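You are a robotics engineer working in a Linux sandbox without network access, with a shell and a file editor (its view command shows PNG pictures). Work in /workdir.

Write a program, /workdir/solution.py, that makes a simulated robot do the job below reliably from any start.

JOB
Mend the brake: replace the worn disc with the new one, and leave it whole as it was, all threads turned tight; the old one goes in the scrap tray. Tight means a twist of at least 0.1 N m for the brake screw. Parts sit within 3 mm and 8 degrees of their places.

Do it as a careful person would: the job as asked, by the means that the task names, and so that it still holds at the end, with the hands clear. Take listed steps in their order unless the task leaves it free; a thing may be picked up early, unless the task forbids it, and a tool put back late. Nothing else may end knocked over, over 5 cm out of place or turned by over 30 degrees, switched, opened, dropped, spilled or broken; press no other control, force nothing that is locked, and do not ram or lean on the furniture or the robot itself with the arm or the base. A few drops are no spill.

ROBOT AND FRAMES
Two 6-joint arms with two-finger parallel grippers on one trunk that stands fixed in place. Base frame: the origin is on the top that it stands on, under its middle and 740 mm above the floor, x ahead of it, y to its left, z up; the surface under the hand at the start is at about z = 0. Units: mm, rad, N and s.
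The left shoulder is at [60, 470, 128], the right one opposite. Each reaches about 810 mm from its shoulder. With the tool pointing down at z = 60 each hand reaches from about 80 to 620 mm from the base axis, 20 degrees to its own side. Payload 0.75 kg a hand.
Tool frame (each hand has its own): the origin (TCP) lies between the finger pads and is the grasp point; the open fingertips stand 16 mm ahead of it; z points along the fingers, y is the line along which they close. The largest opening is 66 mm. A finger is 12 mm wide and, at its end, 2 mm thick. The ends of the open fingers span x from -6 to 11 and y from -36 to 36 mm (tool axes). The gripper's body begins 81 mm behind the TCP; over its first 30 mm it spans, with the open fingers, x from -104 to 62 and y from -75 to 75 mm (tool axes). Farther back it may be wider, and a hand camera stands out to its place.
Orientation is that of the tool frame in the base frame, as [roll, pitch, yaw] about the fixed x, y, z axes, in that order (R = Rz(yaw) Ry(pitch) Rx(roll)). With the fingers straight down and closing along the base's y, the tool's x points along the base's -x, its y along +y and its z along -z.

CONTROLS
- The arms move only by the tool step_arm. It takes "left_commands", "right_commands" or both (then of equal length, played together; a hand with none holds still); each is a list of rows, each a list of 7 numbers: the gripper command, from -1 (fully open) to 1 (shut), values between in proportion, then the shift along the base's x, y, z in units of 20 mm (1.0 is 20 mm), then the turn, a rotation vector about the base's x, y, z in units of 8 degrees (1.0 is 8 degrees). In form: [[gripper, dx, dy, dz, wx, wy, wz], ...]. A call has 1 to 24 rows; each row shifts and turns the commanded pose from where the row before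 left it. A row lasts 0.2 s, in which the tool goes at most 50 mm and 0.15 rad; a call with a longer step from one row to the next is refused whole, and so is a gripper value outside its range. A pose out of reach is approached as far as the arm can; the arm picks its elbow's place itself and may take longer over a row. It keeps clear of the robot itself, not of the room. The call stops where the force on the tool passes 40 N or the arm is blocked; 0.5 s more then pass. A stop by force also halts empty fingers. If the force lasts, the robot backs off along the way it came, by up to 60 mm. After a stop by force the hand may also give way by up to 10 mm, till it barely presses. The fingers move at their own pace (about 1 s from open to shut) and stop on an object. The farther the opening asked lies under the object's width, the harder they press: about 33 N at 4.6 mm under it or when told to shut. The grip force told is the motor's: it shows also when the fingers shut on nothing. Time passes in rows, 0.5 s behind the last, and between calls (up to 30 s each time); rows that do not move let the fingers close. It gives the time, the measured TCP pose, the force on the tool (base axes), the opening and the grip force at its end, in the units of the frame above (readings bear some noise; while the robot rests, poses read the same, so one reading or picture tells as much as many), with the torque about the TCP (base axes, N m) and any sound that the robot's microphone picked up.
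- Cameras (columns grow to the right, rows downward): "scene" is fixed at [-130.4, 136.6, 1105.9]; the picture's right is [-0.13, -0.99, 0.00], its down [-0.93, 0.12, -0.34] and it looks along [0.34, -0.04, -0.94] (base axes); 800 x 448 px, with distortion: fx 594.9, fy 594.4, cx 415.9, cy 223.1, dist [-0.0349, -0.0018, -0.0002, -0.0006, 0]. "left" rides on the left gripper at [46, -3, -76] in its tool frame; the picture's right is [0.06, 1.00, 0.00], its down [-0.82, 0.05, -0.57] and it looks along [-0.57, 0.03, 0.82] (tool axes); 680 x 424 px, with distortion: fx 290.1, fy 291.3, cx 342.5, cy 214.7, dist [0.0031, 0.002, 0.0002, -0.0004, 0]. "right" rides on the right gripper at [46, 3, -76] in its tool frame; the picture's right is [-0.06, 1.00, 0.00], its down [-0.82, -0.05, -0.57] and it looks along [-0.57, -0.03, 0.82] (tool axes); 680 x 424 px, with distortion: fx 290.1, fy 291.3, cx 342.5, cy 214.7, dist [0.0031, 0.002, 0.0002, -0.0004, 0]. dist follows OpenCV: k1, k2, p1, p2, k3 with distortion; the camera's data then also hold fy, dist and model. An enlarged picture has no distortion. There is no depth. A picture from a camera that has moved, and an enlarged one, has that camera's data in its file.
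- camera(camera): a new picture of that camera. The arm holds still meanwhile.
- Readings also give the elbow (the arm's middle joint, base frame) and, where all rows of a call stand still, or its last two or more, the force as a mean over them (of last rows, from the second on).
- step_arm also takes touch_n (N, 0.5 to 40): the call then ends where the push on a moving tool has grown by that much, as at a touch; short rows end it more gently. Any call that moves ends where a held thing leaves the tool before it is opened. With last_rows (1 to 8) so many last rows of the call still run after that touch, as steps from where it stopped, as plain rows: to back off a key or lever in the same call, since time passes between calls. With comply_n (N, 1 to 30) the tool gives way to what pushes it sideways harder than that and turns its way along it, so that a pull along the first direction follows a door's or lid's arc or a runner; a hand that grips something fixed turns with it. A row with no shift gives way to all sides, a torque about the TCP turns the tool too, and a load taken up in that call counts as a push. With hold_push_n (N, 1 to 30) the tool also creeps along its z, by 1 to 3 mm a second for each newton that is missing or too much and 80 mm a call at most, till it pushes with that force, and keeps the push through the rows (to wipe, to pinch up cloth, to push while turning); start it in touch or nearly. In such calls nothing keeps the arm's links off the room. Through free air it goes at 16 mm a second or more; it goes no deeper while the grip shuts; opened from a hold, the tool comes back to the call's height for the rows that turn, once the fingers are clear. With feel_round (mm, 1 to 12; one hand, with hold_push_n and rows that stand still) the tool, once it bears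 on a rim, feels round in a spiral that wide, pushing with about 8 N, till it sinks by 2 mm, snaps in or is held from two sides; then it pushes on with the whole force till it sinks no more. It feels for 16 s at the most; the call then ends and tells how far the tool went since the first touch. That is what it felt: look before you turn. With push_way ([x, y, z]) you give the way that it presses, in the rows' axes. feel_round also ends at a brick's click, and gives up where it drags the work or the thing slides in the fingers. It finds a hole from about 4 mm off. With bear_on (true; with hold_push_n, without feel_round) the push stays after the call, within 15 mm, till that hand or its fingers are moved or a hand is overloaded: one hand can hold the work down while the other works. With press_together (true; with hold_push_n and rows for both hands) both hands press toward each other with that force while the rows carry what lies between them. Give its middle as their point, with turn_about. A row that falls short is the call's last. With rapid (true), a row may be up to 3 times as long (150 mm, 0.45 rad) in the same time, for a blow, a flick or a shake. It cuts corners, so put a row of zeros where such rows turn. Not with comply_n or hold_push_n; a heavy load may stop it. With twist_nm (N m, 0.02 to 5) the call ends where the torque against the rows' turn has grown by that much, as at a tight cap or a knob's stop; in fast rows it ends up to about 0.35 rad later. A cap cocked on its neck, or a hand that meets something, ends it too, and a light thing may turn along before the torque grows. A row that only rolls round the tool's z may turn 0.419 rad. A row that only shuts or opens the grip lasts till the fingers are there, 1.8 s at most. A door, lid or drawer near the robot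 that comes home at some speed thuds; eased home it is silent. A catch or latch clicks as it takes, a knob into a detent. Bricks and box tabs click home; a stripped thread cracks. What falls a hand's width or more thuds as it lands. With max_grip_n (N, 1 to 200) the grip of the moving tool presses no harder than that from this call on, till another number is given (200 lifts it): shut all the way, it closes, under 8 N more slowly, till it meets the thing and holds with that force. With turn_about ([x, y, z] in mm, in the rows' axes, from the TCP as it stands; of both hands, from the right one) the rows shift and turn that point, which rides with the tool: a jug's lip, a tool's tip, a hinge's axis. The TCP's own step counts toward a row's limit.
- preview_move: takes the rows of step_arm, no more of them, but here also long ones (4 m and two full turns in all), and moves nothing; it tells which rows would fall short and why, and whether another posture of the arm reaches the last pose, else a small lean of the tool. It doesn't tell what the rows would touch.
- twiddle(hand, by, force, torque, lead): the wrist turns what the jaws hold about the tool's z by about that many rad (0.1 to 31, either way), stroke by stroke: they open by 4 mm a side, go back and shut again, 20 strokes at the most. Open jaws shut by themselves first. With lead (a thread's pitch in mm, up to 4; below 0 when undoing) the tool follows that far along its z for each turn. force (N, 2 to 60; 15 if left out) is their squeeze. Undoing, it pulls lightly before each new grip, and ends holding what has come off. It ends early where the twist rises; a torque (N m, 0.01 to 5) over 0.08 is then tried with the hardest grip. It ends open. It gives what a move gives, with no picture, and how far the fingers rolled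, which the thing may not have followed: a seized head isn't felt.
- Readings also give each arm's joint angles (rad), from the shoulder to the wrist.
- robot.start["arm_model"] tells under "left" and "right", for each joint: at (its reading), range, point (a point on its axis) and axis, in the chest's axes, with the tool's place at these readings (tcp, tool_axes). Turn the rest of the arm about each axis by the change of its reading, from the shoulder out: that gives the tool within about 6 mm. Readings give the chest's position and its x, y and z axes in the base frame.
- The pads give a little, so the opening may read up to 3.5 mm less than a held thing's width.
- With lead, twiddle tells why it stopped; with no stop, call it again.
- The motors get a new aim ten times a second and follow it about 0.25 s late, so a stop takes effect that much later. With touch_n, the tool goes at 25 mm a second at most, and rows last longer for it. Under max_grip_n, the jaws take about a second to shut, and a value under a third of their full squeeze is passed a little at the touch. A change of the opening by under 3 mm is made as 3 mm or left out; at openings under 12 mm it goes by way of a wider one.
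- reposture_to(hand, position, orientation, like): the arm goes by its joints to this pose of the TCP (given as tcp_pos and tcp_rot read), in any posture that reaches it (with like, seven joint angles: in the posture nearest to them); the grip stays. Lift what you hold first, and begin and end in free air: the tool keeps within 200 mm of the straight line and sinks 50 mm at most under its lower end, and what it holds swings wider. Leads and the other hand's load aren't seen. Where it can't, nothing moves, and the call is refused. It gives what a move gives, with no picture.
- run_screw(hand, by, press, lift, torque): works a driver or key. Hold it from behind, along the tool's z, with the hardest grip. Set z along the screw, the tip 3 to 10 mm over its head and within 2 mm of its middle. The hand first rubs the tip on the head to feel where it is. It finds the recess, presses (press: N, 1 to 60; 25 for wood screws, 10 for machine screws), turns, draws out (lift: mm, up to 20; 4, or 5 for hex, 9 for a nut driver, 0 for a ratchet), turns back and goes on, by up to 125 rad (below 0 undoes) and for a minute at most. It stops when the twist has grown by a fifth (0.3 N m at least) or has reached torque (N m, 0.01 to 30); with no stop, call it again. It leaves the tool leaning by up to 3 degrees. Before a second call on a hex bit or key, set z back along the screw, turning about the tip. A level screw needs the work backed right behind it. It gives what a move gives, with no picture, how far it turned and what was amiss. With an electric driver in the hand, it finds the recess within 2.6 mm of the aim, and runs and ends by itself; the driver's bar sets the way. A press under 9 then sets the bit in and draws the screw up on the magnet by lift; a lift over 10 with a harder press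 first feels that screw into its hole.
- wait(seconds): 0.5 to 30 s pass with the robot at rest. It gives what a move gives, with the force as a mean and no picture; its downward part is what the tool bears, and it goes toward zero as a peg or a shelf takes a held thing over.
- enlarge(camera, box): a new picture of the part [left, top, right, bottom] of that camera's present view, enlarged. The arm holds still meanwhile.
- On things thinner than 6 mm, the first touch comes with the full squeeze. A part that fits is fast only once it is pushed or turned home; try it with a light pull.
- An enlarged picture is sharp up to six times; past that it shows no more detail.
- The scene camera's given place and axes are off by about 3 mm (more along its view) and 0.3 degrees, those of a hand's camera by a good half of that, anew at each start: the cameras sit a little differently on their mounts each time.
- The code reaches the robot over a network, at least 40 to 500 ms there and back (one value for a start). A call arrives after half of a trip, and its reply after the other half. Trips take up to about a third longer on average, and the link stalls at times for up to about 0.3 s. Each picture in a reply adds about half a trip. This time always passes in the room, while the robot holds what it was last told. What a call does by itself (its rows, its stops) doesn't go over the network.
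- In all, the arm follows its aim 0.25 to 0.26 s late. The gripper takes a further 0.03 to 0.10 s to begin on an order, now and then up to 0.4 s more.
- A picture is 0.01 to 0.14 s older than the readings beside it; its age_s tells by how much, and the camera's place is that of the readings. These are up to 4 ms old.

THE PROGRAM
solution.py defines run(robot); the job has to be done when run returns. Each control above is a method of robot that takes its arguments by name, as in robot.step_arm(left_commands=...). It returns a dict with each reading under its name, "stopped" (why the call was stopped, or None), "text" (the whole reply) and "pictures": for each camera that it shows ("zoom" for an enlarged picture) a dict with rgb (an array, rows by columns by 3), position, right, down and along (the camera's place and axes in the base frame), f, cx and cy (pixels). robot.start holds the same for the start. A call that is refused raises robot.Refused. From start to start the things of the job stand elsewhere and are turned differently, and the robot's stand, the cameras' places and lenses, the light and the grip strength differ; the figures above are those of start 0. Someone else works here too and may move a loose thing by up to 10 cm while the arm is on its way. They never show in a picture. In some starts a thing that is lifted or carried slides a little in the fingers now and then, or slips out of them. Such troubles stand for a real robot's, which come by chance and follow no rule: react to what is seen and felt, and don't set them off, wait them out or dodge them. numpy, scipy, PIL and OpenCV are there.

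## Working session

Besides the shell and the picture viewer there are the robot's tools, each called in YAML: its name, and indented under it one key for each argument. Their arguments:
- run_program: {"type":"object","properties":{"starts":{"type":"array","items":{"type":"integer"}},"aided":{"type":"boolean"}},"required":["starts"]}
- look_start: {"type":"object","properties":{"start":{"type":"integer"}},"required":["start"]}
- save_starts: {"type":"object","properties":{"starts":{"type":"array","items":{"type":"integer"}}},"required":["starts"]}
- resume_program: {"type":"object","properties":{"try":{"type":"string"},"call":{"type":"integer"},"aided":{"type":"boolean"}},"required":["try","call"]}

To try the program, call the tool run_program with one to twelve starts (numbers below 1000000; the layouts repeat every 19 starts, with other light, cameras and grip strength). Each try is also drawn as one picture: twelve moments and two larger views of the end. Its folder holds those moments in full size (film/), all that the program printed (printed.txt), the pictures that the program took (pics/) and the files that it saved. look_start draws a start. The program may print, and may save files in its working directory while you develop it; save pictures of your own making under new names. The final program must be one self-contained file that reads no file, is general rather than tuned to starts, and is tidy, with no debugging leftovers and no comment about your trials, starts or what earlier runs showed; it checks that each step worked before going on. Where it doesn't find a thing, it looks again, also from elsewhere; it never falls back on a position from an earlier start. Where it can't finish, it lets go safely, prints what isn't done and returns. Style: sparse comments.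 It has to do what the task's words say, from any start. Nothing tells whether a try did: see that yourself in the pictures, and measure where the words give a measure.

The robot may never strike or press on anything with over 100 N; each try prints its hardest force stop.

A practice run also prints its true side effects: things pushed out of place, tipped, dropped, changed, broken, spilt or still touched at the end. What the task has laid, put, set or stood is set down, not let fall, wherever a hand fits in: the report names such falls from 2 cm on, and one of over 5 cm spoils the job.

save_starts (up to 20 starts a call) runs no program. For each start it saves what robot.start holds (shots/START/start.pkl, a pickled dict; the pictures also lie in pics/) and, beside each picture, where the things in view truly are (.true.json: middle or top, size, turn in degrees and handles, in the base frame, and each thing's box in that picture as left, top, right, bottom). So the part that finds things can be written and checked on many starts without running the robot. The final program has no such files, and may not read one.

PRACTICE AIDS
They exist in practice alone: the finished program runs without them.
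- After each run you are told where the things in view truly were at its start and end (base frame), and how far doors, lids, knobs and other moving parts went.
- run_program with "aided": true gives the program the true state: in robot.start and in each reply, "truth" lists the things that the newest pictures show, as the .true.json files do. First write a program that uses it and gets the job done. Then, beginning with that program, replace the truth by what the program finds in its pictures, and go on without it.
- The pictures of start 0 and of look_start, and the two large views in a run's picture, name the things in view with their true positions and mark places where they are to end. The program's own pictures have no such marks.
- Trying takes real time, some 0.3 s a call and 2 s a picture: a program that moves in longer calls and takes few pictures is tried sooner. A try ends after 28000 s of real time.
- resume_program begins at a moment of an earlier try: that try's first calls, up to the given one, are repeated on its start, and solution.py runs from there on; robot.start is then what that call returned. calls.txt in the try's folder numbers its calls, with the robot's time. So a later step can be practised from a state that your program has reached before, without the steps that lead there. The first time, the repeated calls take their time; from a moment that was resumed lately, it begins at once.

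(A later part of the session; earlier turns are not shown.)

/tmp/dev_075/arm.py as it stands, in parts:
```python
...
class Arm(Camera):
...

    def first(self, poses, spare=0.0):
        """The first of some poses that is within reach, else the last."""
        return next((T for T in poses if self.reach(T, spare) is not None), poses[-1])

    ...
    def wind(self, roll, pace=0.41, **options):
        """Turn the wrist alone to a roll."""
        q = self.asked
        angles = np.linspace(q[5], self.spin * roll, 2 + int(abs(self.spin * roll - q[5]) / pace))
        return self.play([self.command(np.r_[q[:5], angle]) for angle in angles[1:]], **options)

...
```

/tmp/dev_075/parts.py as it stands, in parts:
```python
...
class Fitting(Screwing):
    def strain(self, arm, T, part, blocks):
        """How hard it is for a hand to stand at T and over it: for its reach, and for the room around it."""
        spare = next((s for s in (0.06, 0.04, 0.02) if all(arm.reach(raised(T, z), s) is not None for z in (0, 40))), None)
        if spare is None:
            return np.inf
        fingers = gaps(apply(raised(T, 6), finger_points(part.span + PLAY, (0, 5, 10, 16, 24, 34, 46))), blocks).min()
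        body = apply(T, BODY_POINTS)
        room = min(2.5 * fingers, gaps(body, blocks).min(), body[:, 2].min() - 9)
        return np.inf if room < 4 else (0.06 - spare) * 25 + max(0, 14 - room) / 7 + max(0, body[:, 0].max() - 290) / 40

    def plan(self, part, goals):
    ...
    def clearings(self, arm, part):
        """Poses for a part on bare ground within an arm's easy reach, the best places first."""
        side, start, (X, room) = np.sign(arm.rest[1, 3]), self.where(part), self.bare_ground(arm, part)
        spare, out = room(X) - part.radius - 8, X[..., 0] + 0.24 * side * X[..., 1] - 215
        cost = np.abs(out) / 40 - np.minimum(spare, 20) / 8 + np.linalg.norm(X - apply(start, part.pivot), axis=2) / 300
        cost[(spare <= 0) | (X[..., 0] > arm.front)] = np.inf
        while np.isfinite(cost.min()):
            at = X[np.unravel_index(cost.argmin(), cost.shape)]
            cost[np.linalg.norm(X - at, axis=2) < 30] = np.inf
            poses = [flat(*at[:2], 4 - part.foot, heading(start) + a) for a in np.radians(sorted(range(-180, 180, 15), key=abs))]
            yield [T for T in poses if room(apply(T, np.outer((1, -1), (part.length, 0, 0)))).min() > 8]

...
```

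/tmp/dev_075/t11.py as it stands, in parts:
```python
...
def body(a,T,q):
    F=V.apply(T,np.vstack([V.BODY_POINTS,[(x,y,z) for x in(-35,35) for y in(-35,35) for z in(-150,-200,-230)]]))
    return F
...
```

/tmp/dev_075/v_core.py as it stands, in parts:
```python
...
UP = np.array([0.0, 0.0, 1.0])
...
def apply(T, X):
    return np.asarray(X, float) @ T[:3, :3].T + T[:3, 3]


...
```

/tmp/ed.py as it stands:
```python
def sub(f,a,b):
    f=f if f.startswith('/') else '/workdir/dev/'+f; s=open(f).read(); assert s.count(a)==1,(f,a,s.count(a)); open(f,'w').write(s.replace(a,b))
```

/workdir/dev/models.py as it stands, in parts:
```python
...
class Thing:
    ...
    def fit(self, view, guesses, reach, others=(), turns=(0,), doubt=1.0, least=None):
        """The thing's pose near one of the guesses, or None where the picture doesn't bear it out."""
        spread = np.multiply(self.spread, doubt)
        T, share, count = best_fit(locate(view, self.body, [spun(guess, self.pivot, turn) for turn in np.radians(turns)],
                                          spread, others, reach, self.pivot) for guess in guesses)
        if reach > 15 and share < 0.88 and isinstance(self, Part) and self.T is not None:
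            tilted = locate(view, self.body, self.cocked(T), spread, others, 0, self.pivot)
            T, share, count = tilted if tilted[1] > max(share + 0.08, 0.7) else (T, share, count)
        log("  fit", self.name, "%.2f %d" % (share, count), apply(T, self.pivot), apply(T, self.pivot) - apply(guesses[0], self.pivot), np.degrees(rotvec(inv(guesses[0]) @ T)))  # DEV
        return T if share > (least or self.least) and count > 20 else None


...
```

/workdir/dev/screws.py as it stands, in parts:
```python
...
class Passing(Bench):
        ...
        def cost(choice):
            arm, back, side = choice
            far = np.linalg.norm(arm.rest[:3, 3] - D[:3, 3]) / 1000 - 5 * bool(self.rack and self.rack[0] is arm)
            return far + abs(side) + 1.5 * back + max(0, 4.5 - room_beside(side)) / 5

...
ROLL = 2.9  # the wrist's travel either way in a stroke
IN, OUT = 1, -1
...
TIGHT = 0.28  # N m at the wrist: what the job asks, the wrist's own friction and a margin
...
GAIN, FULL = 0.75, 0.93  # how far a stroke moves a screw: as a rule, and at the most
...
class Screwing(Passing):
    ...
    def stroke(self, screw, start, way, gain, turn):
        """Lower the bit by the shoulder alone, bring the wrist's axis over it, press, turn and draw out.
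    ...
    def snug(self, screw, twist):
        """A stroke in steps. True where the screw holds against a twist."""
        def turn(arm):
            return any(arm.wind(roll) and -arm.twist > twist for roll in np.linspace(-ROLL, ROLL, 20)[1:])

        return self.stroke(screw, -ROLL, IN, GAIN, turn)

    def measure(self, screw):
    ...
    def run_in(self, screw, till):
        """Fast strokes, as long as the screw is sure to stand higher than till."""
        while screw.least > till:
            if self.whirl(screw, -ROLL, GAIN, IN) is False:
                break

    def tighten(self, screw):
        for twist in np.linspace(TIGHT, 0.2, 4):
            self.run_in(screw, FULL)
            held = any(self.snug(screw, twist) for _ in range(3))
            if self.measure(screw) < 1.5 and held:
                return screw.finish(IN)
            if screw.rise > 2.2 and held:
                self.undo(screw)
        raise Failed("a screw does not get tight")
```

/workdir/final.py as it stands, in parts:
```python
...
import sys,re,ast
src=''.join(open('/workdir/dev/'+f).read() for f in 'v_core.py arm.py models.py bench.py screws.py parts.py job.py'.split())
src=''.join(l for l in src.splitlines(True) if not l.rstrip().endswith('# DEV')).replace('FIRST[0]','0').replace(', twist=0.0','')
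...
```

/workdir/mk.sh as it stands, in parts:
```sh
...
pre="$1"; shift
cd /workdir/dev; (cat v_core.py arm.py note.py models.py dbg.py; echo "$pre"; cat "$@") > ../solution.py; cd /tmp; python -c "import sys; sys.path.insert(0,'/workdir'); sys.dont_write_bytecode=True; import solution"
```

```bash
cd /workdir && cat > /tmp/e4.py <<'E'
import sys; sys.path.insert(0,'/tmp')
from ed import sub
sub('screws.py','''        """A stroke in steps. True where the screw holds against a twist."""
        def turn(arm):
            return any(arm.wind(roll) and -arm.twist > twist for roll in np.linspace(-ROLL, ROLL, 20)[1:])

        return self.stroke(screw, -ROLL, IN, GAIN, turn)
''','''        """A stroke in steps. Gives how far the wrist turned till it met a twist."""
        def turn(arm):
            return next((by for by in np.linspace(0, 2 * ROLL, 20)[1:] if arm.wind(by - ROLL) and -arm.twist > twist), np.inf)

        return self.stroke(screw, -ROLL, IN, GAIN, turn) or np.inf
''')
sub('screws.py','''        for twist in np.linspace(TIGHT, 0.2, 4):
            self.run_in(screw, FULL)
            held = any(self.snug(screw, twist) for _ in range(3))
''','''        """A leaning bit also binds on a loose screw; a tight one holds as soon as the bit is in."""
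        for twist, within in zip(np.linspace(TIGHT, 0.22, 4), (2.5, 2.8, 3.4, 6)):
            self.run_in(screw, FULL)
            held = any(self.snug(screw, twist) < within for _ in range(4))
''')
sub('models.py','and count > 20 else None','and count > (50 if least else 20) else None')
sub('parts.py','''        return np.inf if room < 4 else (0.06 - spare) * 25 + max(0, 14 - room) / 7 + max(0, body[:, 0].max() - 290) / 40
''','''        cramped = max(0, 14 - room) / 7 + max(0, body[:, 0].max() - 290) / 40 + arm.crowding(apply(T, -140 * UP))
        return np.inf if room < 4 else (0.06 - spare) * 25 + cramped
''')
sub('parts.py','''axis=2) / 300
        cost[(spare''','''axis=2) / 300
        cost += 4 * arm.crowding(X)
        cost[(spare''')
sub('arm.py','''    def first(self, poses''','''    def crowding(self, points):
        """How much a hand over points is in the way of its own arm's base."""
        return np.maximum(0, 190 - np.linalg.norm((points - self.points[1])[..., :2], axis=-1)) / 15

    def first(self, poses''')
E
python /tmp/e4.py && ./mk.sh "" bench.py screws.py parts.py job.py && cat > /tmp/plans.sh <<'E'
for k in "$@"; do V=1 python /workdir/dev/mock.py 0 $k | grep "^plan\|==\|Not\|Error" | uniq | sed 's/cam \[[^]]*\]//; s/plan //; s/  */ /g' | cut -c1-60 | uniq | tr '\n' ';' | cut -c1-420; echo; done
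E
(sh /tmp/plans.sh 0 1 2 3 4 5 6 7 8 > /tmp/o1 & sh /tmp/plans.sh 9 10 11 12 13 14 15 16 17 18 > /tmp/o2; wait); cat /tmp/o1 /tmp/o2 | grep . | sed 's/\.[0-9 ][0-9 ]* /  /g; s/  */ /g' | cut -c1-330
```

```text
new disc 3 left lean 36 [ 15. 154. 13.];new disc 3 left lean 36 [194. 88. 8.];cover 1 left lean 28 [146. -77. 88.];cover 2 right lean 6 [236. 18. 8.];worn disc 0 right lean 12 [ 114. -255. 8.];new disc 1 right lean 16 [146. -77. 80.];cover 2 right lean 6 [146. -77. 88.];housing 0 right lean 20 [146. -77. 96.];== layout 0 sim 104
new disc 5 left lean 52 [ 9. 98. 10.];new disc 5 left lean 48 [190. 104. 8.];cover 2 right lean 0 [253. -59. 88.];cover 1 right lean 12 [ 138. -118. 8.];worn disc 0 right lean 0 [ 133. -247. 8.];new disc 1 left lean 16 [253. -59. 80.];cover 1 right lean 12 [253. -59. 88.];housing 2 right lean 0 [253. -59. 96.];== layout 1 sim 10
new disc 0 left lean 20 [ 77. 192. 13.];cover 0 right lean 0 [189. -62. 88.];cover 0 right lean 0 [ 240. -170. 8.];worn disc 0 right lean 0 [ 137. -269. 8.];new disc 0 left lean 24 [189. -62. 80.];cover 0 right lean 0 [189. -62. 88.];housing 0 right lean 0 [189. -62. 96.];== layout 2 sim 991 s, 642 calls, cpu 6 s {1: np.float64(
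new disc 0 right lean 4 [177. -72. 12.];cover 0 left lean 12 [163. 96. 88.];cover 0 left lean 4 [216. -2. 8.];worn disc 0 left lean 4 [113. 279. 8.];new disc 0 left lean 16 [163. 96. 80.];cover 0 left lean 4 [163. 96. 88.];housing 0 left lean 8 [163. 96. 96.];== layout 3 sim 995 s, 642 calls, cpu 7 s {1: np.float64(0.0;
new disc 5 left lean 52 [-32. 234. 13.];new disc 5 left lean 48 [182. 138. 8.];cover 1 left lean 28 [125. 18. 88.];cover 1 left lean 28 [156. 302. 8.];worn disc 1 right lean 32 [ 12. -242. 8.];new disc 0 left lean 20 [125. 18. 80.];cover 1 left lean 28 [125. 18. 88.];housing 1 left lean 28 [125. 18. 96.];== layout 4 sim 1044 s, 
new disc 3 left lean 40 [ 17. 151. 13.];new disc 3 left lean 36 [212. 68. 8.];cover 0 left lean 24 [165. -39. 88.];cover 0 left lean 20 [234. 146. 8.];worn disc 0 right lean 20 [ 48. -288. 8.];new disc 0 left lean 24 [165. -39. 80.];cover 0 left lean 20 [165. -39. 88.];housing 0 left lean 20 [165. -39. 96.];== layout 5 sim 1089 
new disc 0 right lean 0 [ 227. -175. 13.];cover 0 left lean 16 [230. 48. 88.];cover 0 left lean 16 [130. 110. 8.];worn disc 0 left lean 0 [172. 226. 8.];new disc 0 right lean 16 [230. 48. 80.];cover 0 left lean 16 [230. 48. 88.];housing 0 left lean 12 [230. 48. 96.];== layout 6 sim 1031 s, 652 calls, cpu 7 s {1: np.float64(0.;
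new disc 1 left lean 28 [ 39. 188. 13.];cover 0 left lean 16 [144. 2. 88.];cover 0 left lean 16 [222. 92. 8.];worn disc 0 right lean 16 [ 61. -293. 8.];new disc 2 left lean 28 [144. 2. 80.];cover 0 left lean 16 [144. 2. 88.];housing 0 left lean 20 [144. 2. 96.];== layout 7 sim 1022 s, 649 calls, cpu 8 s {1: np.float64(0.;
new disc 1 left lean 36 [ 25. 151. 13.];new disc 1 left lean 36 [130. 292. 8.];cover 1 left lean 24 [151. -54. 88.];cover 1 left lean 24 [232. 32. 8.];worn disc 0 right lean 12 [ 71. -281. 8.];new disc 0 left lean 24 [151. -54. 80.];cover 1 left lean 24 [151. -54. 88.];housing 1 left lean 24 [151. -54. 96.];== layout 8 sim 1089 
new disc 0 left lean 16 [ 82. 196. 13.];cover 0 left lean 16 [171. -14. 88.];cover 0 left lean 12 [166. 122. 8.];worn disc 0 right lean 8 [ 132. -247. 8.];new disc 0 left lean 20 [171. -14. 80.];cover 0 left lean 12 [171. -14. 88.];housing 0 left lean 16 [171. -14. 96.];== layout 9 sim 980 s, 626 calls, cpu 7 s {1: np.float64(0.
new disc 0 right lean 24 [ 60. -206. 13.];cover 0 left lean 24 [130. 51. 88.];cover 0 left lean 24 [194. 154. 8.];worn disc 0 left lean 16 [ 88. 235. 8.];new disc 2 right lean 36 [130. 51. 80.];cover 0 left lean 24 [130. 51. 88.];housing 0 left lean 20 [130. 51. 96.];== layout 10 sim 1010 s, 643 calls, cpu 9 s {1: np.float64(0;
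new disc 0 left lean 8 [ 97. 243. 13.];cover 1 left lean 12 [240. -23. 88.];cover 0 left lean 12 [192. 96. 8.];worn disc 0 right lean 8 [ 112. -242. 8.];new disc 0 left lean 8 [240. -23. 80.];cover 0 left lean 12 [240. -23. 88.];housing 1 right lean 8 [240. -23. 96.];== layout 11 sim 978 s, 624 calls, cpu 7 s {1: np.float64(0.;
new disc 1 right lean 32 [ 290. -132. 13.];cover 0 left lean 0 [189. 84. 88.];cover 1 left lean 8 [258. 0. 8.];worn disc 0 left lean 0 [178. 250. 8.];new disc 1 right lean 24 [189. 84. 80.];cover 1 left lean 8 [189. 84. 88.];housing 0 left lean 0 [189. 84. 96.];== layout 12 sim 1015 s, 636 calls, cpu 8 s {1: np.float64(0;
new disc 0 left lean 12 [ 92. 244. 13.];cover 1 left lean 28 [144. -50. 88.];cover 1 left lean 24 [202. 56. 8.];worn disc 0 right lean 16 [ 114. -243. 8.];new disc 0 left lean 20 [144. -50. 80.];cover 1 left lean 24 [144. -50. 88.];housing 0 left lean 24 [144. -50. 96.];== layout 13 sim 994 s, 640 calls, cpu 7 s {1: np.float64(0
new disc 0 right lean 20 [ 267. -206. 4.];cover 1 right lean 28 [143. 27. 88.];cover 1 right lean 24 [194. -88. 8.];worn disc 0 left lean 16 [141. 290. 8.];new disc 1 right lean 20 [143. 27. 80.];cover 1 right lean 24 [143. 27. 88.];housing 0 right lean 24 [143. 27. 96.];== layout 14 sim 998 s, 629 calls, cpu 8 s {1: np.float64(
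new disc 1 right lean 32 [ 290. -154. 4.];cover 0 right lean 16 [173. 19. 88.];cover 0 right lean 16 [ 188. -112. 8.];worn disc 0 left lean 16 [138. 289. 8.];new disc 2 right lean 12 [173. 19. 80.];cover 0 right lean 16 [173. 19. 88.];housing 0 right lean 16 [173. 19. 96.];== layout 15 sim 1006 s, 637 calls, cpu 8 s {1: np.float
new disc 4 left lean 48 [14. 98. 10.];new disc 4 left lean 48 [140. 274. 8.];cover 0 right lean 20 [153. -14. 88.];cover 0 right lean 20 [ 184. -128. 8.];worn disc 0 right lean 16 [ 120. -267. 8.];new disc 0 left lean 20 [153. -14. 80.];cover 0 right lean 20 [153. -14. 88.];housing 0 right lean 20 [153. -14. 96.];== layout 16 si
new disc 5 left lean 52 [12. 89. 9.];new disc 5 left lean 48 [194. 88. 8.];cover 0 right lean 0 [179. -75. 88.];cover 1 right lean 0 [268. -12. 8.];worn disc 0 right lean 0 [ 122. -278. 8.];new disc 1 right lean 12 [179. -75. 80.];cover 1 right lean 0 [179. -75. 88.];housing 0 right lean 4 [179. -75. 96.];== layout 17 sim 1036 s
new disc 1 left lean 4 [265. 15. 4.];new disc 2 left lean 0 [218. 10. 8.];cover 2 left lean 36 [112. 29. 88.];cover 2 left lean 32 [152. 152. 8.];worn disc 1 right lean 36 [ 120. -241. 8.];new disc 1 left lean 24 [112. 29. 80.];cover 2 left lean 32 [112. 29. 88.];housing 1 left lean 28 [112. 29. 96.];== layout 18 sim 1116 s, 719
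```

```bash
cd /workdir && cat final.py && python final.py && wc solution.py && python -c "import solution" && grep -n "log(\|note(\|save\|FIRST\|STOP\|DEV\|open(\|pickle" solution.py
```

```text
"""Build the clean program: python final.py [target]"""
import sys,re,ast
src=''.join(open('/workdir/dev/'+f).read() for f in 'v_core.py arm.py models.py bench.py screws.py parts.py job.py'.split())
src=''.join(l for l in src.splitlines(True) if not l.rstrip().endswith('# DEV')).replace('FIRST[0]','0').replace(', twist=0.0','')
src=re.sub(r'\n{4,}','\n\n\n',src)
ast.parse(src)
for w in ('log(','note(','TRUTH','DEV','true_screw','TWIST'): assert w not in src,w
open(sys.argv[1] if sys.argv[1:] else '/workdir/solution.py','w').write(src); print(len(src.splitlines()),'lines')
2112 lines
  2112  13132 102305 solution.py
1996:    def open(self):
```

```bash
cd /workdir && cp solution.py /tmp/sol_clean_a.py && (python -m pyflakes solution.py 2>&1 | head) ; sed -n 1,520p solution.py
```

```text
python3.13: No module named pyflakes
from contextlib import suppress
from copy import copy
from itertools import islice, product

import cv2
import numpy as np
from scipy.spatial import ConvexHull
from scipy.spatial.transform import Rotation

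# ---------------------------------------------------------------- geometry

UP = np.array([0.0, 0.0, 1.0])


def pose(p=(0, 0, 0), R=None):
    T = np.eye(4)
    T[:3, 3] = p
    if R is not None:
        T[:3, :3] = R
    return T


def rot(v):
    return Rotation.from_rotvec(v).as_matrix()


def rotvec(R):
    return Rotation.from_matrix(R[:3, :3]).as_rotvec()


def flat(x, y, z, yaw=0.0):
    return pose((x, y, z), rot((0, 0, yaw)))


def inv(T):
    return pose(-T[:3, :3].T @ T[:3, 3], T[:3, :3].T)


def apply(T, X):
    return np.asarray(X, float) @ T[:3, :3].T + T[:3, 3]


def unit(v):
    return v / (np.linalg.norm(v, axis=-1, keepdims=True) + 1e-12)


def wrap(a, period=2 * np.pi):
    return (a + period / 2) % period - period / 2


def raised(T, by):
    return pose(by * UP) @ T


def backed(T, by):
    return T @ pose(-by * UP)


def rolled(T, by):
    return T @ flat(0, 0, 0, by)


def spun(T, point, by):
    """T turned about the vertical through a point of its own."""
    at = pose(apply(T, point))
    return at @ flat(0, 0, 0, by) @ inv(at) @ T


def facing(T, way):
    """T turned about its own z till its x points along way as nearly as it can."""
    x, y, _ = way @ T[:3, :3]
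    return rolled(T, np.arctan2(y, x))


def heading(T):
    return np.arctan2(T[1, 0], T[0, 0])


def lean(T):
    return np.degrees(np.arccos(min(1.0, abs(T[2, 2]))))


# ---------------------------------------------------------------- shapes


def circle(r, z, x=0.0, y=0.0, n=48):
    a = np.arange(n) * 2 * np.pi / n
    return np.c_[x + r * np.cos(a), y + r * np.sin(a), np.full(n, z)]


def oblong(a, b, z):
    return np.array([[a, b, z], [-a, b, z], [-a, -b, z], [a, -b, z]], float)


class Solid:
    """A convex piece: it gives an outline and hides what lies behind it."""

    def __init__(self, name, points, weight=1.0):
        hull = ConvexHull(np.vstack(points))
        self.name, self.weight = name, weight
        self.points = hull.points[hull.vertices]
        self.planes = np.unique(hull.equations.round(5), axis=0)

    def outline(self, eye_T):
        P = apply(eye_T, self.points)
        if P[:, 2].min() < 3:
            return None
        flat_points = (P[:, :2] / P[:, 2:] * 1000).astype(np.float32)
        order = cv2.convexHull(flat_points, returnPoints=False).ravel()
        return self.points[np.r_[order, order[0]]]

    def hides(self, eye, X, grow):
        a = self.planes[:, :3] @ eye + self.planes[:, 3] - grow
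        b = (X - eye) @ self.planes[:, :3].T
        t = -a / np.where(np.abs(b) < 1e-9, 1e-9, b)
        enter = np.where(b < 0, t, 0).max(1)
        leave = np.where(b >= 0, t, 9).min(1)
        return (enter < leave) & (enter < 1 - (2 * max(grow, 0) + 0.3) / np.linalg.norm(X - eye, axis=1))


class Rim:
    """An edge drawn on a body, closed unless told otherwise."""

    def __init__(self, name, points, weight=1.0, closed=True):
        self.name, self.weight = name, weight
        self.points = np.vstack([points, points[:1]]) if closed else np.array(points, float)

    def outline(self, eye_T):
        return self.points if apply(eye_T, self.points)[:, 2].min() > 3 else None


def drum(name, r, z0, z1, x=0.0, bevel=0.0, weight=1.0, n=48):
    return Solid(name, [circle(r - c, z, x, n=n) for c, z in
                        ((0, z0), (0, z1 - bevel), (bevel, z1))], weight)


def slab(name, a, b, z0, z1, bevel=0.0, weight=1.0):
    return Solid(name, [oblong(a - c, b - c, z) for c, z in
                        ((bevel, z0), (0, z0 + bevel), (0, z1 - bevel), (bevel, z1))], weight)


def rounded(a, b, r, z):
    return np.vstack([circle(r, z, *corner[:2], n=16)[(4 * k + np.arange(5)) % 16]
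                      for k, corner in enumerate(oblong(a - r, b - r, z))])


def lozenge(z, less=0.0):
    return np.vstack([circle(25 - less, z, n=64), circle(10 - less, z, 34), circle(10 - less, z, -34)])


# ---------------------------------------------------------------- pictures


class View:
    """A picture with its lens; T is the camera's pose."""

    def __init__(self, pic):
        self.rgb = np.ascontiguousarray(pic["rgb"][..., :3]).astype(np.uint8)
        self.h, self.w = self.rgb.shape[:2]
        self.f = np.array([pic["f"], pic.get("fy", pic["f"])], float)
        self.c = np.array([pic["cx"], pic["cy"]], float)
        self.dist = np.array(pic.get("dist", np.zeros(5)), float)
        axes = np.c_[pic["right"], pic["down"], pic["along"]]
        self.T = pose(pic["position"], Rotation.from_matrix(axes).as_matrix())
        self.tone = cv2.GaussianBlur(np.sqrt(self.rgb.astype(np.float32) * 255 + 800), (0, 0), 0.7)
        self.blind = np.zeros((self.h, self.w), np.uint8)

    def project(self, P):
        P = np.atleast_2d(P)
        x, y = (P[:, :2] / np.maximum(P[:, 2:], 1e-3)).T
        k1, k2, p1, p2, k3 = self.dist
        r = np.minimum(x * x + y * y, 3.0)
        s = 1 + r * (k1 + r * (k2 + r * k3))
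        return np.c_[x * s + 2 * p1 * x * y + p2 * (r + 2 * x * x),
                     y * s + p1 * (r + 2 * y * y) + 2 * p2 * x * y] * self.f + self.c

    def rays(self, uv):
        uv = np.atleast_2d(uv).astype(float)
        P = np.c_[(uv - self.c) / self.f, np.ones(len(uv))]
        for _ in range(5):
            P[:, :2] += (uv - self.project(P)) / self.f
        return P

    def pixels(self, X):
        return self.project(apply(inv(self.T), X))

    def on_level(self, uv, z):
        d = self.rays(uv) @ self.T[:3, :3].T
        return self.T[:3, 3] + d * ((z - self.T[2, 3]) / np.minimum(d[:, 2], -1e-3))[:, None]

    def inside(self, uv, margin=0):
        ok = np.all((uv >= margin) & (uv <= np.array([self.w, self.h]) - 1 - margin), axis=1)
        at = uv[ok].round().astype(int)
        ok[ok] = self.blind[at[:, 1], at[:, 0]] == 0
        return ok

    def sample(self, image, uv):
        maps = uv.astype(np.float32).reshape(len(uv), -1, 2)
        out = cv2.remap(image, maps, None, cv2.INTER_LINEAR, borderMode=cv2.BORDER_REPLICATE)
        return out.reshape(uv.shape[:-1] + image.shape[2:])

    def from_above(self, point, half):
        """The level of a point as if seen from far above it, a pixel to the millimetre."""
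        lens = dict(rgb=np.zeros((2 * half, 2 * half, 3)), f=5000, cx=half, cy=half,
                    position=point + 5000 * UP, right=(1, 0, 0), down=(0, -1, 0), along=-UP)
        top, (v, u) = View(lens), np.mgrid[-half:half, -half:half]
        uv = self.pixels(np.c_[u.ravel(), -v.ravel(), 0 * u.ravel()] + point)
        top.tone = self.sample(self.tone, uv.reshape(*u.shape, 2))
        top.blind = cv2.dilate((~self.inside(uv)).reshape(u.shape).astype(np.uint8), np.ones((5, 5)))
        return top

    def without(self, things):
        """The same picture, blind where some bodies are."""
        view = copy(self)
        for T, body in things:
            px = self.f[0] / np.linalg.norm(apply(T, body[0].points.mean(0)) - self.T[:3, 3])
            view.blind = view.blind | cv2.dilate(silhouette(self, T, body), np.ones((int(6 * px) + 1,) * 2))
        return view


def edge_points(view, T, body, others=(), gap=6.0):
    """Visible points on the edges of a body at pose T in the camera's frame."""
    X, D, owner = [], [], []
    for i, piece in enumerate(body):
        loop = piece.outline(T) if piece.weight else None
        if loop is None:
            continue
        P = apply(T, loop)
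        step = np.linalg.norm(np.diff(P[:, :2] / P[:, 2:], axis=0), axis=1) * view.f[0]
        run = np.r_[0, np.cumsum(step)]
        n = int(np.clip(run[-1] / gap, 12, 260))
        at = (np.arange(n) + 0.5) * run[-1] / n
        k = np.searchsorted(run, at) - 1
        d = loop[k + 1] - loop[k]
        X.append(loop[k] + d * ((at - run[k]) / step[k])[:, None])
        D.append(unit(d))
        owner.append(np.full(n, i))
    if not X:
        return np.zeros((0, 3)), np.zeros((0, 2)), np.zeros((0, 2)), np.zeros(0, int)
    X, D, owner = np.vstack(X), np.vstack(D), np.concatenate(owner)
    uv = view.project(apply(T, X))
    keep = view.inside(uv, 4)
    for To, pieces, grow in [(T, body, -0.15)] + [(To, b, 0.6) for To, b in others]:
        eye, Xo = inv(To)[:3, 3], apply(inv(To) @ T, X)
        for i, piece in enumerate(pieces):
            if isinstance(piece, Solid) and keep.any():
                test = keep & ((owner != i) | (pieces is not body))
                keep[test] = ~piece.hides(eye, Xo[test], grow)
    X, D, owner, uv = X[keep], D[keep], owner[keep], uv[keep]
    t = unit(view.project(apply(T, X + 0.05 * D)) - uv)
    return X, uv, np.c_[t[:, 1], -t[:, 0]], owner


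def edge_peaks(view, uv, normal, reach, keep=5):
    """The clearest edges within reach along each normal: their offsets and how clear they are."""
    s = np.arange(-2 * reach - 2, 2 * reach + 3) * 0.5
    along = np.c_[-normal[:, 1], normal[:, 0]]
    line = uv[:, None] + s[None, :, None] * normal[:, None]
    tone = sum(view.sample(view.tone, line + k * along[:, None]) for k in (-1.5, 0, 1.5)) / 3
    change = tone[:, 2:] - tone[:, :-2]
    grey = change.mean(2, keepdims=True)
    g = np.sqrt((grey ** 2).sum(2) + 3 * ((change - grey) ** 2).sum(2))
    a, b, c = g[:, :-2], g[:, 1:-1], g[:, 2:]
    offset = s[2:-2] + 0.25 * (a - c) / np.minimum(a - 2 * b + c, -1e-6)
    clear = ((b >= a) & (b > c) & (b > 1.8)) * b / (b + 6)
    order = np.argsort(-clear, axis=1)[:, :keep]
    return np.take_along_axis(offset, order, 1), np.take_along_axis(clear, order, 1)


def consensus(J, offset, clear, width, hold, back, reach, draws):
    """The small motion that lays the most points on edges. Random picks of edges give the starts."""
    rng, rows = np.random.default_rng(0), np.arange(len(J))
    places = np.arange(-4 * reach - 8, 4 * reach + 9) / 4
    closeness = clear[:, None] / (1 + ((places[:, None] - offset[:, None]) / width[:, None, None]) ** 2) ** 2
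    merit, nearest = closeness.max(2), np.take_along_axis(offset, closeness.argmax(2), 1)

    def solve(J, w, r):
        weighted = np.swapaxes(J * w[..., None], -1, -2)
        return np.linalg.solve(weighted @ J + np.diag(hold), weighted @ r[..., None] + (hold * back)[:, None])[..., 0]

    def best(D, keep):
        at = np.clip((D @ J.T - places[0]) * 4 + 0.5, 0, len(places) - 1).astype(int)
        order = np.argsort(0.5 * ((D - back) ** 2 @ hold) - merit[rows, at].sum(1))[:keep]
        return D[order], at[order]

    point, peak = np.unravel_index(rng.choice(clear.size, (draws, 8), p=(clear / clear.sum()).ravel()), clear.shape)
    D = np.vstack([np.zeros(6), solve(J[point], 1 / width[point] ** 2, offset[point, peak])])
    for keep in (80, 40, 20, 10, 5, 2):
        D, at = best(D, keep)
        D = solve(J, merit[rows, at] / width ** 2, nearest[rows, at])
    D, at = best(D, 1)
    matched = (np.abs(J @ D[0] - nearest[rows, at[0]]) < width) & (merit[rows, at[0]] > 0)
    return D[0], matched


def fit_pose(views, body, T0, spread, others=(), reaches=(8, 4, 2), pivot=(0, 0, 0)):
    """Refine a body's pose on its edges; others are (pose, body) pairs that may hide it.

    spread: how far (mm, degrees; the body's axes) the pose may lie from T0.
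    Gives the pose, the share of edge points that match, and their count.
    """
    T, pivot = T0.copy(), np.array(pivot, float)
    hold = 1 / np.r_[spread[:3], np.radians(spread[3:])] ** 2
    for reach in reaches:
        rows = []
        for view in views:
            into = inv(view.T)
            Tc = into @ T
            X, uv, normal, _ = edge_points(view, Tc, body, [(into @ To, b) for To, b in others])
            if len(X):
                P = apply(Tc, X)
                nf = normal * view.f / P[:, 2:]
                g = np.c_[nf, -(nf * P[:, :2]).sum(1) / P[:, 2]] @ Tc[:3, :3]
                rows.append((np.c_[g, np.cross(X - pivot, g)], *edge_peaks(view, uv, normal, reach),
                             np.maximum(1.0, 0.3 * view.f[0] / P[:, 2])))
        if not any(row[2].any() for row in rows):
            return T, 0.0, 0
        E = inv(T) @ T0
        d, matched = consensus(*map(np.concatenate, zip(*rows)), hold, np.r_[apply(E, pivot) - pivot, rotvec(E)], reach, 150 * (reach - 2))
        R = rot(d[3:])
        T = T @ pose(d[:3] + pivot - R @ pivot, R)
    return T, matched.mean(), int(matched.sum())


def edge_maps(view, shrink, border):
    """For eight directions, how clearly an edge runs across each place."""
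    tone = cv2.resize(view.tone, None, fx=1 / shrink, fy=1 / shrink, interpolation=cv2.INTER_AREA)
    blind = cv2.resize(view.blind, tone.shape[1::-1], interpolation=cv2.INTER_NEAREST) > 0
    gx, gy = cv2.Sobel(tone, cv2.CV_32F, 1, 0) / 8, cv2.Sobel(tone, cv2.CV_32F, 0, 1) / 8
    xx, xy, yy = (gx * gx).sum(2), (gx * gy).sum(2), (gy * gy).sum(2)
    maps = []
    for a in np.arange(8) * np.pi / 8:
        power = xx * np.cos(a) ** 2 + xy * np.sin(2 * a) + yy * np.sin(a) ** 2
        clear = (power / (xx + yy + 1e-3)) ** 3 * power / (power + 40)
        clear[blind] = 0.15
        maps.append(np.pad(cv2.GaussianBlur(clear.astype(np.float32), (0, 0), 0.7), border, constant_values=0.15))
    return maps


def search_pose(view, body, guesses, others, reach, pivot, depths, peaks=2):
    """Poses of a body within reach (mm) of one of the guesses, the likeliest first."""
    into = inv(view.T)
    centre = apply(into @ guesses[0], pivot)
    scale = view.f[0] / max(centre[2], 20)
    shrink = max(1.0, scale / 1.1)
    n = int(reach * scale / shrink + 2)
    maps, found = edge_maps(view, shrink, n + 1), []
    rest = [(into @ To, b) for To, b in others]
    for guess in guesses:
        for depth in np.arange(-depths, depths + 1) * 9:
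            T = pose(unit(centre) * depth) @ into @ guess
            _, uv, normal, owner = edge_points(view, T, body, rest, 2.5 * shrink)
            weights = np.array([piece.weight for piece in body])[owner]
            bins = (np.arctan2(normal[:, 1], normal[:, 0]) * 8 / np.pi).round().astype(int) % 8
            score = np.zeros((2 * n + 1, 2 * n + 1), np.float32)
            for (u, v), k, w in zip(((uv + 0.5) / shrink).astype(int) + 1, bins, weights):
                score += w * maps[k][v:v + 2 * n + 1, u:u + 2 * n + 1]
            for _ in range(peaks):
                _, best, _, at = cv2.minMaxLoc(score)
                shift = np.r_[(np.array(at) - n) * shrink / view.f * apply(T, pivot)[2], 0]
                found.append((best / (weights.sum() + 10), view.T @ pose(shift) @ T))
                cv2.circle(score, at, max(4, n // 12), 0, -1)
    return [T for _, T in sorted(found, key=lambda f: -f[0])]


def locate(view, body, guesses, spread, others=(), reach=0, pivot=(0, 0, 0)):
    """Search for a body near the guesses and fit it."""
    px = view.f[0] / max(apply(inv(view.T) @ guesses[0], pivot)[2], 20)
    steps = [int(np.clip(4 * px, 7, 24)), int(np.clip(2 * px, 4, 10)), 4, 2]
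    starts = guesses[:1] + search_pose(view, body, guesses, others, reach, pivot, reach // 14)[:4] if reach else guesses
    return best_fit(fit_pose([view], body, T, spread, others, steps, pivot) for T in starts)


def best_fit(fits, likely=lambda T: 1):
    return max(fits, key=lambda fit: likely(fit[0]) * fit[1] * fit[2] ** 0.4)


def silhouette(view, T, body):
    T, mask = inv(view.T) @ T, np.zeros((view.h, view.w), np.uint8)
    for piece in body:
        loop = piece.outline(T) if isinstance(piece, Solid) else None
        if loop is not None:
            uv = np.clip(view.project(apply(T, loop)), -4000, 4000)
            cv2.fillConvexPoly(mask, (uv * 16).round().astype(np.int32), 1, shift=4)
    return mask


def colour_mask(view, kind):
    r, g, b = cv2.GaussianBlur(view.rgb, (0, 0), 0.7).astype(np.float32).transpose(2, 0, 1) + 4
    mask = {"green": lambda: (g > 1.35 * r) & (g > 1.12 * b) & (g > 20),
            "red": lambda: (r > 2.1 * g) & (r > 2.1 * b) & (r > 35),
            "blue": lambda: (b > 1.3 * g) & (b > 1.7 * r) & (b > 35),
            "orange": lambda: (r > 1.31 * g) & (r < 2.1 * g) & (g > 1.12 * b) & (r > 35),
            "dark": lambda: np.maximum(r, b) < 0.55 * np.median(g)}[kind]()
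    return (mask & (view.blind == 0)).astype(np.uint8)


def patches(view, kind, z, least, most):
    """Middles and long axes of the patches of a colour whose area at height z lies between two sizes."""
    mask = cv2.morphologyEx(colour_mask(view, kind), cv2.MORPH_CLOSE, np.ones((3, 3)))
    count, labels, stats, _ = cv2.connectedComponentsWithStats(mask)
    for k in range(1, count):
        if stats[k, 4] < 6:
            continue
        rows, columns = np.nonzero(labels == k)
        X = view.on_level(np.c_[columns, rows], z)
        depth = apply(inv(view.T), X)[:, 2]
        area = depth ** 3 / view.f.prod() / (view.T[2, 3] - z)
        if least < area.sum() < most:
            spread = np.cov(X[:, :2].T, aweights=area)
            yield flat(*np.average(X[:, :2], 0, area), 0, 0.5 * np.arctan2(2 * spread[0, 1], spread[0, 0] - spread[1, 1]))


class Camera:
    def __init__(self, robot, side):
        self.robot, self.side = robot, side
        self.lens = View(robot.start["pictures"][side])

    @property
    def eye(self):
        return self.lens.T

    def picture(self, around=None, margin=1.15):
        """A new picture, enlarged on some points if they are given."""
        if around is None:
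            view = View(self.robot.camera(camera=self.side)["pictures"][self.side])
        else:
            size = np.array([self.lens.w, self.lens.h])
            uv = np.clip(self.lens.project(apply(inv(self.eye), around)), 0, size)
            box = size * np.clip((np.ptp(uv, axis=0) / size).max() * margin, 1 / 6, 1.0)
            corner = np.clip((uv.max(0) + uv.min(0) - box) / 2, 0, size - box)
            reply = self.robot.enlarge(camera=self.side, box=[int(x) for x in np.r_[corner, corner + box]])
            view = View(reply["pictures"]["zoom"])
        view.T = self.eye
        return view


# ---------------------------------------------------------------- arms

JOINTS = [0, 1, 3, 4, 5, 6]
FRICTION_BAND = np.array([6, 13, 5, 4, 3, 6]) * 1e-3
DROOP = np.array([0, -10, -6, 0, -2, 0]) * 1e-3
STIFFNESS = np.array([80, 220, 220, 20, 40, 10]) * 1e3  # N mm per rad
SHOULDER_DRAG = 1100.0  # N mm of friction that show in the force reading
DOUBT = np.array([0.02, 0.012, 0.008, 0.04, 0.04, 0.04, 5, 8, 2])  # how far the joints (rad) and the arm's place (mm) may be off
SWING = (-1.11, 1.334)  # beyond this the shoulder meets the trunk
OPEN = 66.0
TIP, PAD = 17.0, 3.4  # the middle of the pads' ends, along the tool's z and x
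FINGERTIPS = np.array([0, 0, TIP])
UPPER, FORE, WRIST, KINK = 305.94, 300.0, 200.0, 0.1974  # link lengths; the upper arm's bend


class Failed(Exception):
    """A step did not work."""


def hand_pose(tip, yaw):
    """The tool pointing down with its fingertips at tip and its camera toward yaw."""
    return flat(*tip, yaw) @ pose(FINGERTIPS, np.diag([1.0, -1.0, -1.0]))


def leaning(point, toward, tilt, inset):
    """A hand that leans toward an azimuth about its closing line, with the camera on the high side
    (tilt > 0) or the low one. The fingers' lowest corner is level with point, inset past it."""
    way = np.array([np.cos(toward), np.sin(toward), 0])
    R = rot(abs(tilt) * np.cross(UP, way)) @ hand_pose((0, 0, 0), toward + np.pi * (tilt >= 0))[:3, :3]
    return pose(point + inset * way - R @ (-1.8 if tilt >= 0 else 8.55, 0, TIP), R)


def tip_of(T):
    return apply(T, FINGERTIPS)


def finger_points(width, heights):
    """Points on the fingers' skin at some distances from their tips."""
    s = np.array(heights, float)[:, None]
    u, v = np.array([[0, .25, .5, .75, 1, 1, 1, .75, .5, .25, 0, 0], [0, 0, 0, 0, 0, .5, 1, 1, 1, 1, 1, .5]])
    x = (-1.8 - 0.33 * s) * (1 - u) + (8.55 + 0.2 * s) * u
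    one = np.stack([x, width / 2 + np.minimum(1.65 + 0.45 * s, 32) * v, TIP - s + 0 * u], -1).reshape(-1, 3)
    return np.vstack([one, one * (1, -1, 1)])


BODY_POINTS = np.array([(x, y, z) for x in np.linspace(-104, 62, 9) for y in np.linspace(-75, 75, 9) for z in (-81, -111)])


def finger_edges(width):
    line = np.array([[-10.4, 2.5, -9], [-1.8, 0, 16], [8.55, 0, 16], [8.55, 1.65, 16], [13.5, 12.6, -9]])
    return [Rim("finger", (line + (0, width / 2, 0)) * (1, side, 1), closed=False) for side in (1, -1)]


def finger_bulk(width):
    corners = np.array([[-1.9, -0.2, 16.2], [8.7, -0.2, 16.2], [8.7, 1.9, 16.2], [-1.9, 1.9, 16.2],
                        [-20, 3, -45], [21, 3, -45], [21, 30, -45], [-20, 30, -45]])
    root = np.array([[x, y, z] for x in (-20, 22) for y in (3, 32) for z in (-36, -52)])
    return [Solid("finger", [(c + (0, width / 2, 0)) * (1, side, 1)]) for side in (1, -1) for c in (corners, root)]


def line(start, end, pace=35.0, turn=0.13):
    shift, v = end[:3, 3] - start[:3, 3], rotvec(end[:3, :3] @ start[:3, :3].T)
    if np.linalg.norm(shift) < 0.5 and np.linalg.norm(np.cross(v, start[:3, 2])) < 0.005:
        turn = 0.412
    n = int(max(1, np.ceil(np.linalg.norm(shift) / pace), np.ceil(np.linalg.norm(v) / turn)))
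    return [pose(start[:3, 3] + shift * k / n, rot(v * k / n) @ start[:3, :3]) for k in range(1, n + 1)]


class Arm(Camera):
    """One arm. Poses given to it are true ones; offset and shift hold what its readings miss."""

    def __init__(self, robot, side):
        super().__init__(robot, side)
        model = robot.start["arm_model"][side]
        chest = pose(robot.start["chest position"], Rotation.from_matrix(np.transpose(robot.start["chest axes"])).as_matrix())
        self.zero = np.array(model["at"])[JOINTS]
        self.limits = np.array(model["range"])[JOINTS] + (0.01, -0.01)
        self.limits[0] = SWING
        self.points = apply(chest, np.array(model["point"])[JOINTS])
        self.axes = unit(np.array(model["axis"])[JOINTS]) @ chest[:3, :3].T
        self.home = chest @ pose(model["tcp"], Rotation.from_matrix(np.transpose(model["tool_axes"])).as_matrix())
        self.spin = np.sign(self.axes[5] @ self.home[:3, 2])
        self.offset, self.shift, self.trusted = np.zeros(6), np.zeros(3), False
```

```bash
cd /workdir && python dev/mock.py 0 0 4 9 18 2>&1 | tail -12
```

```text
The brake is mended.
== layout 0 sim 1048 s, 667 calls, cpu 8 s {1: np.float64(0.0), -1: np.float64(0.0)} []
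The brake is mended.
== layout 4 sim 1044 s, 665 calls, cpu 9 s {1: np.float64(0.0), -1: np.float64(0.0)} []
The brake is mended.
== layout 9 sim 980 s, 626 calls, cpu 6 s {1: np.float64(0.0), -1: np.float64(0.0)} []
The brake is mended.
== layout 18 sim 1116 s, 719 calls, cpu 14 s {1: np.float64(0.0), -1: np.float64(0.0)} []
```

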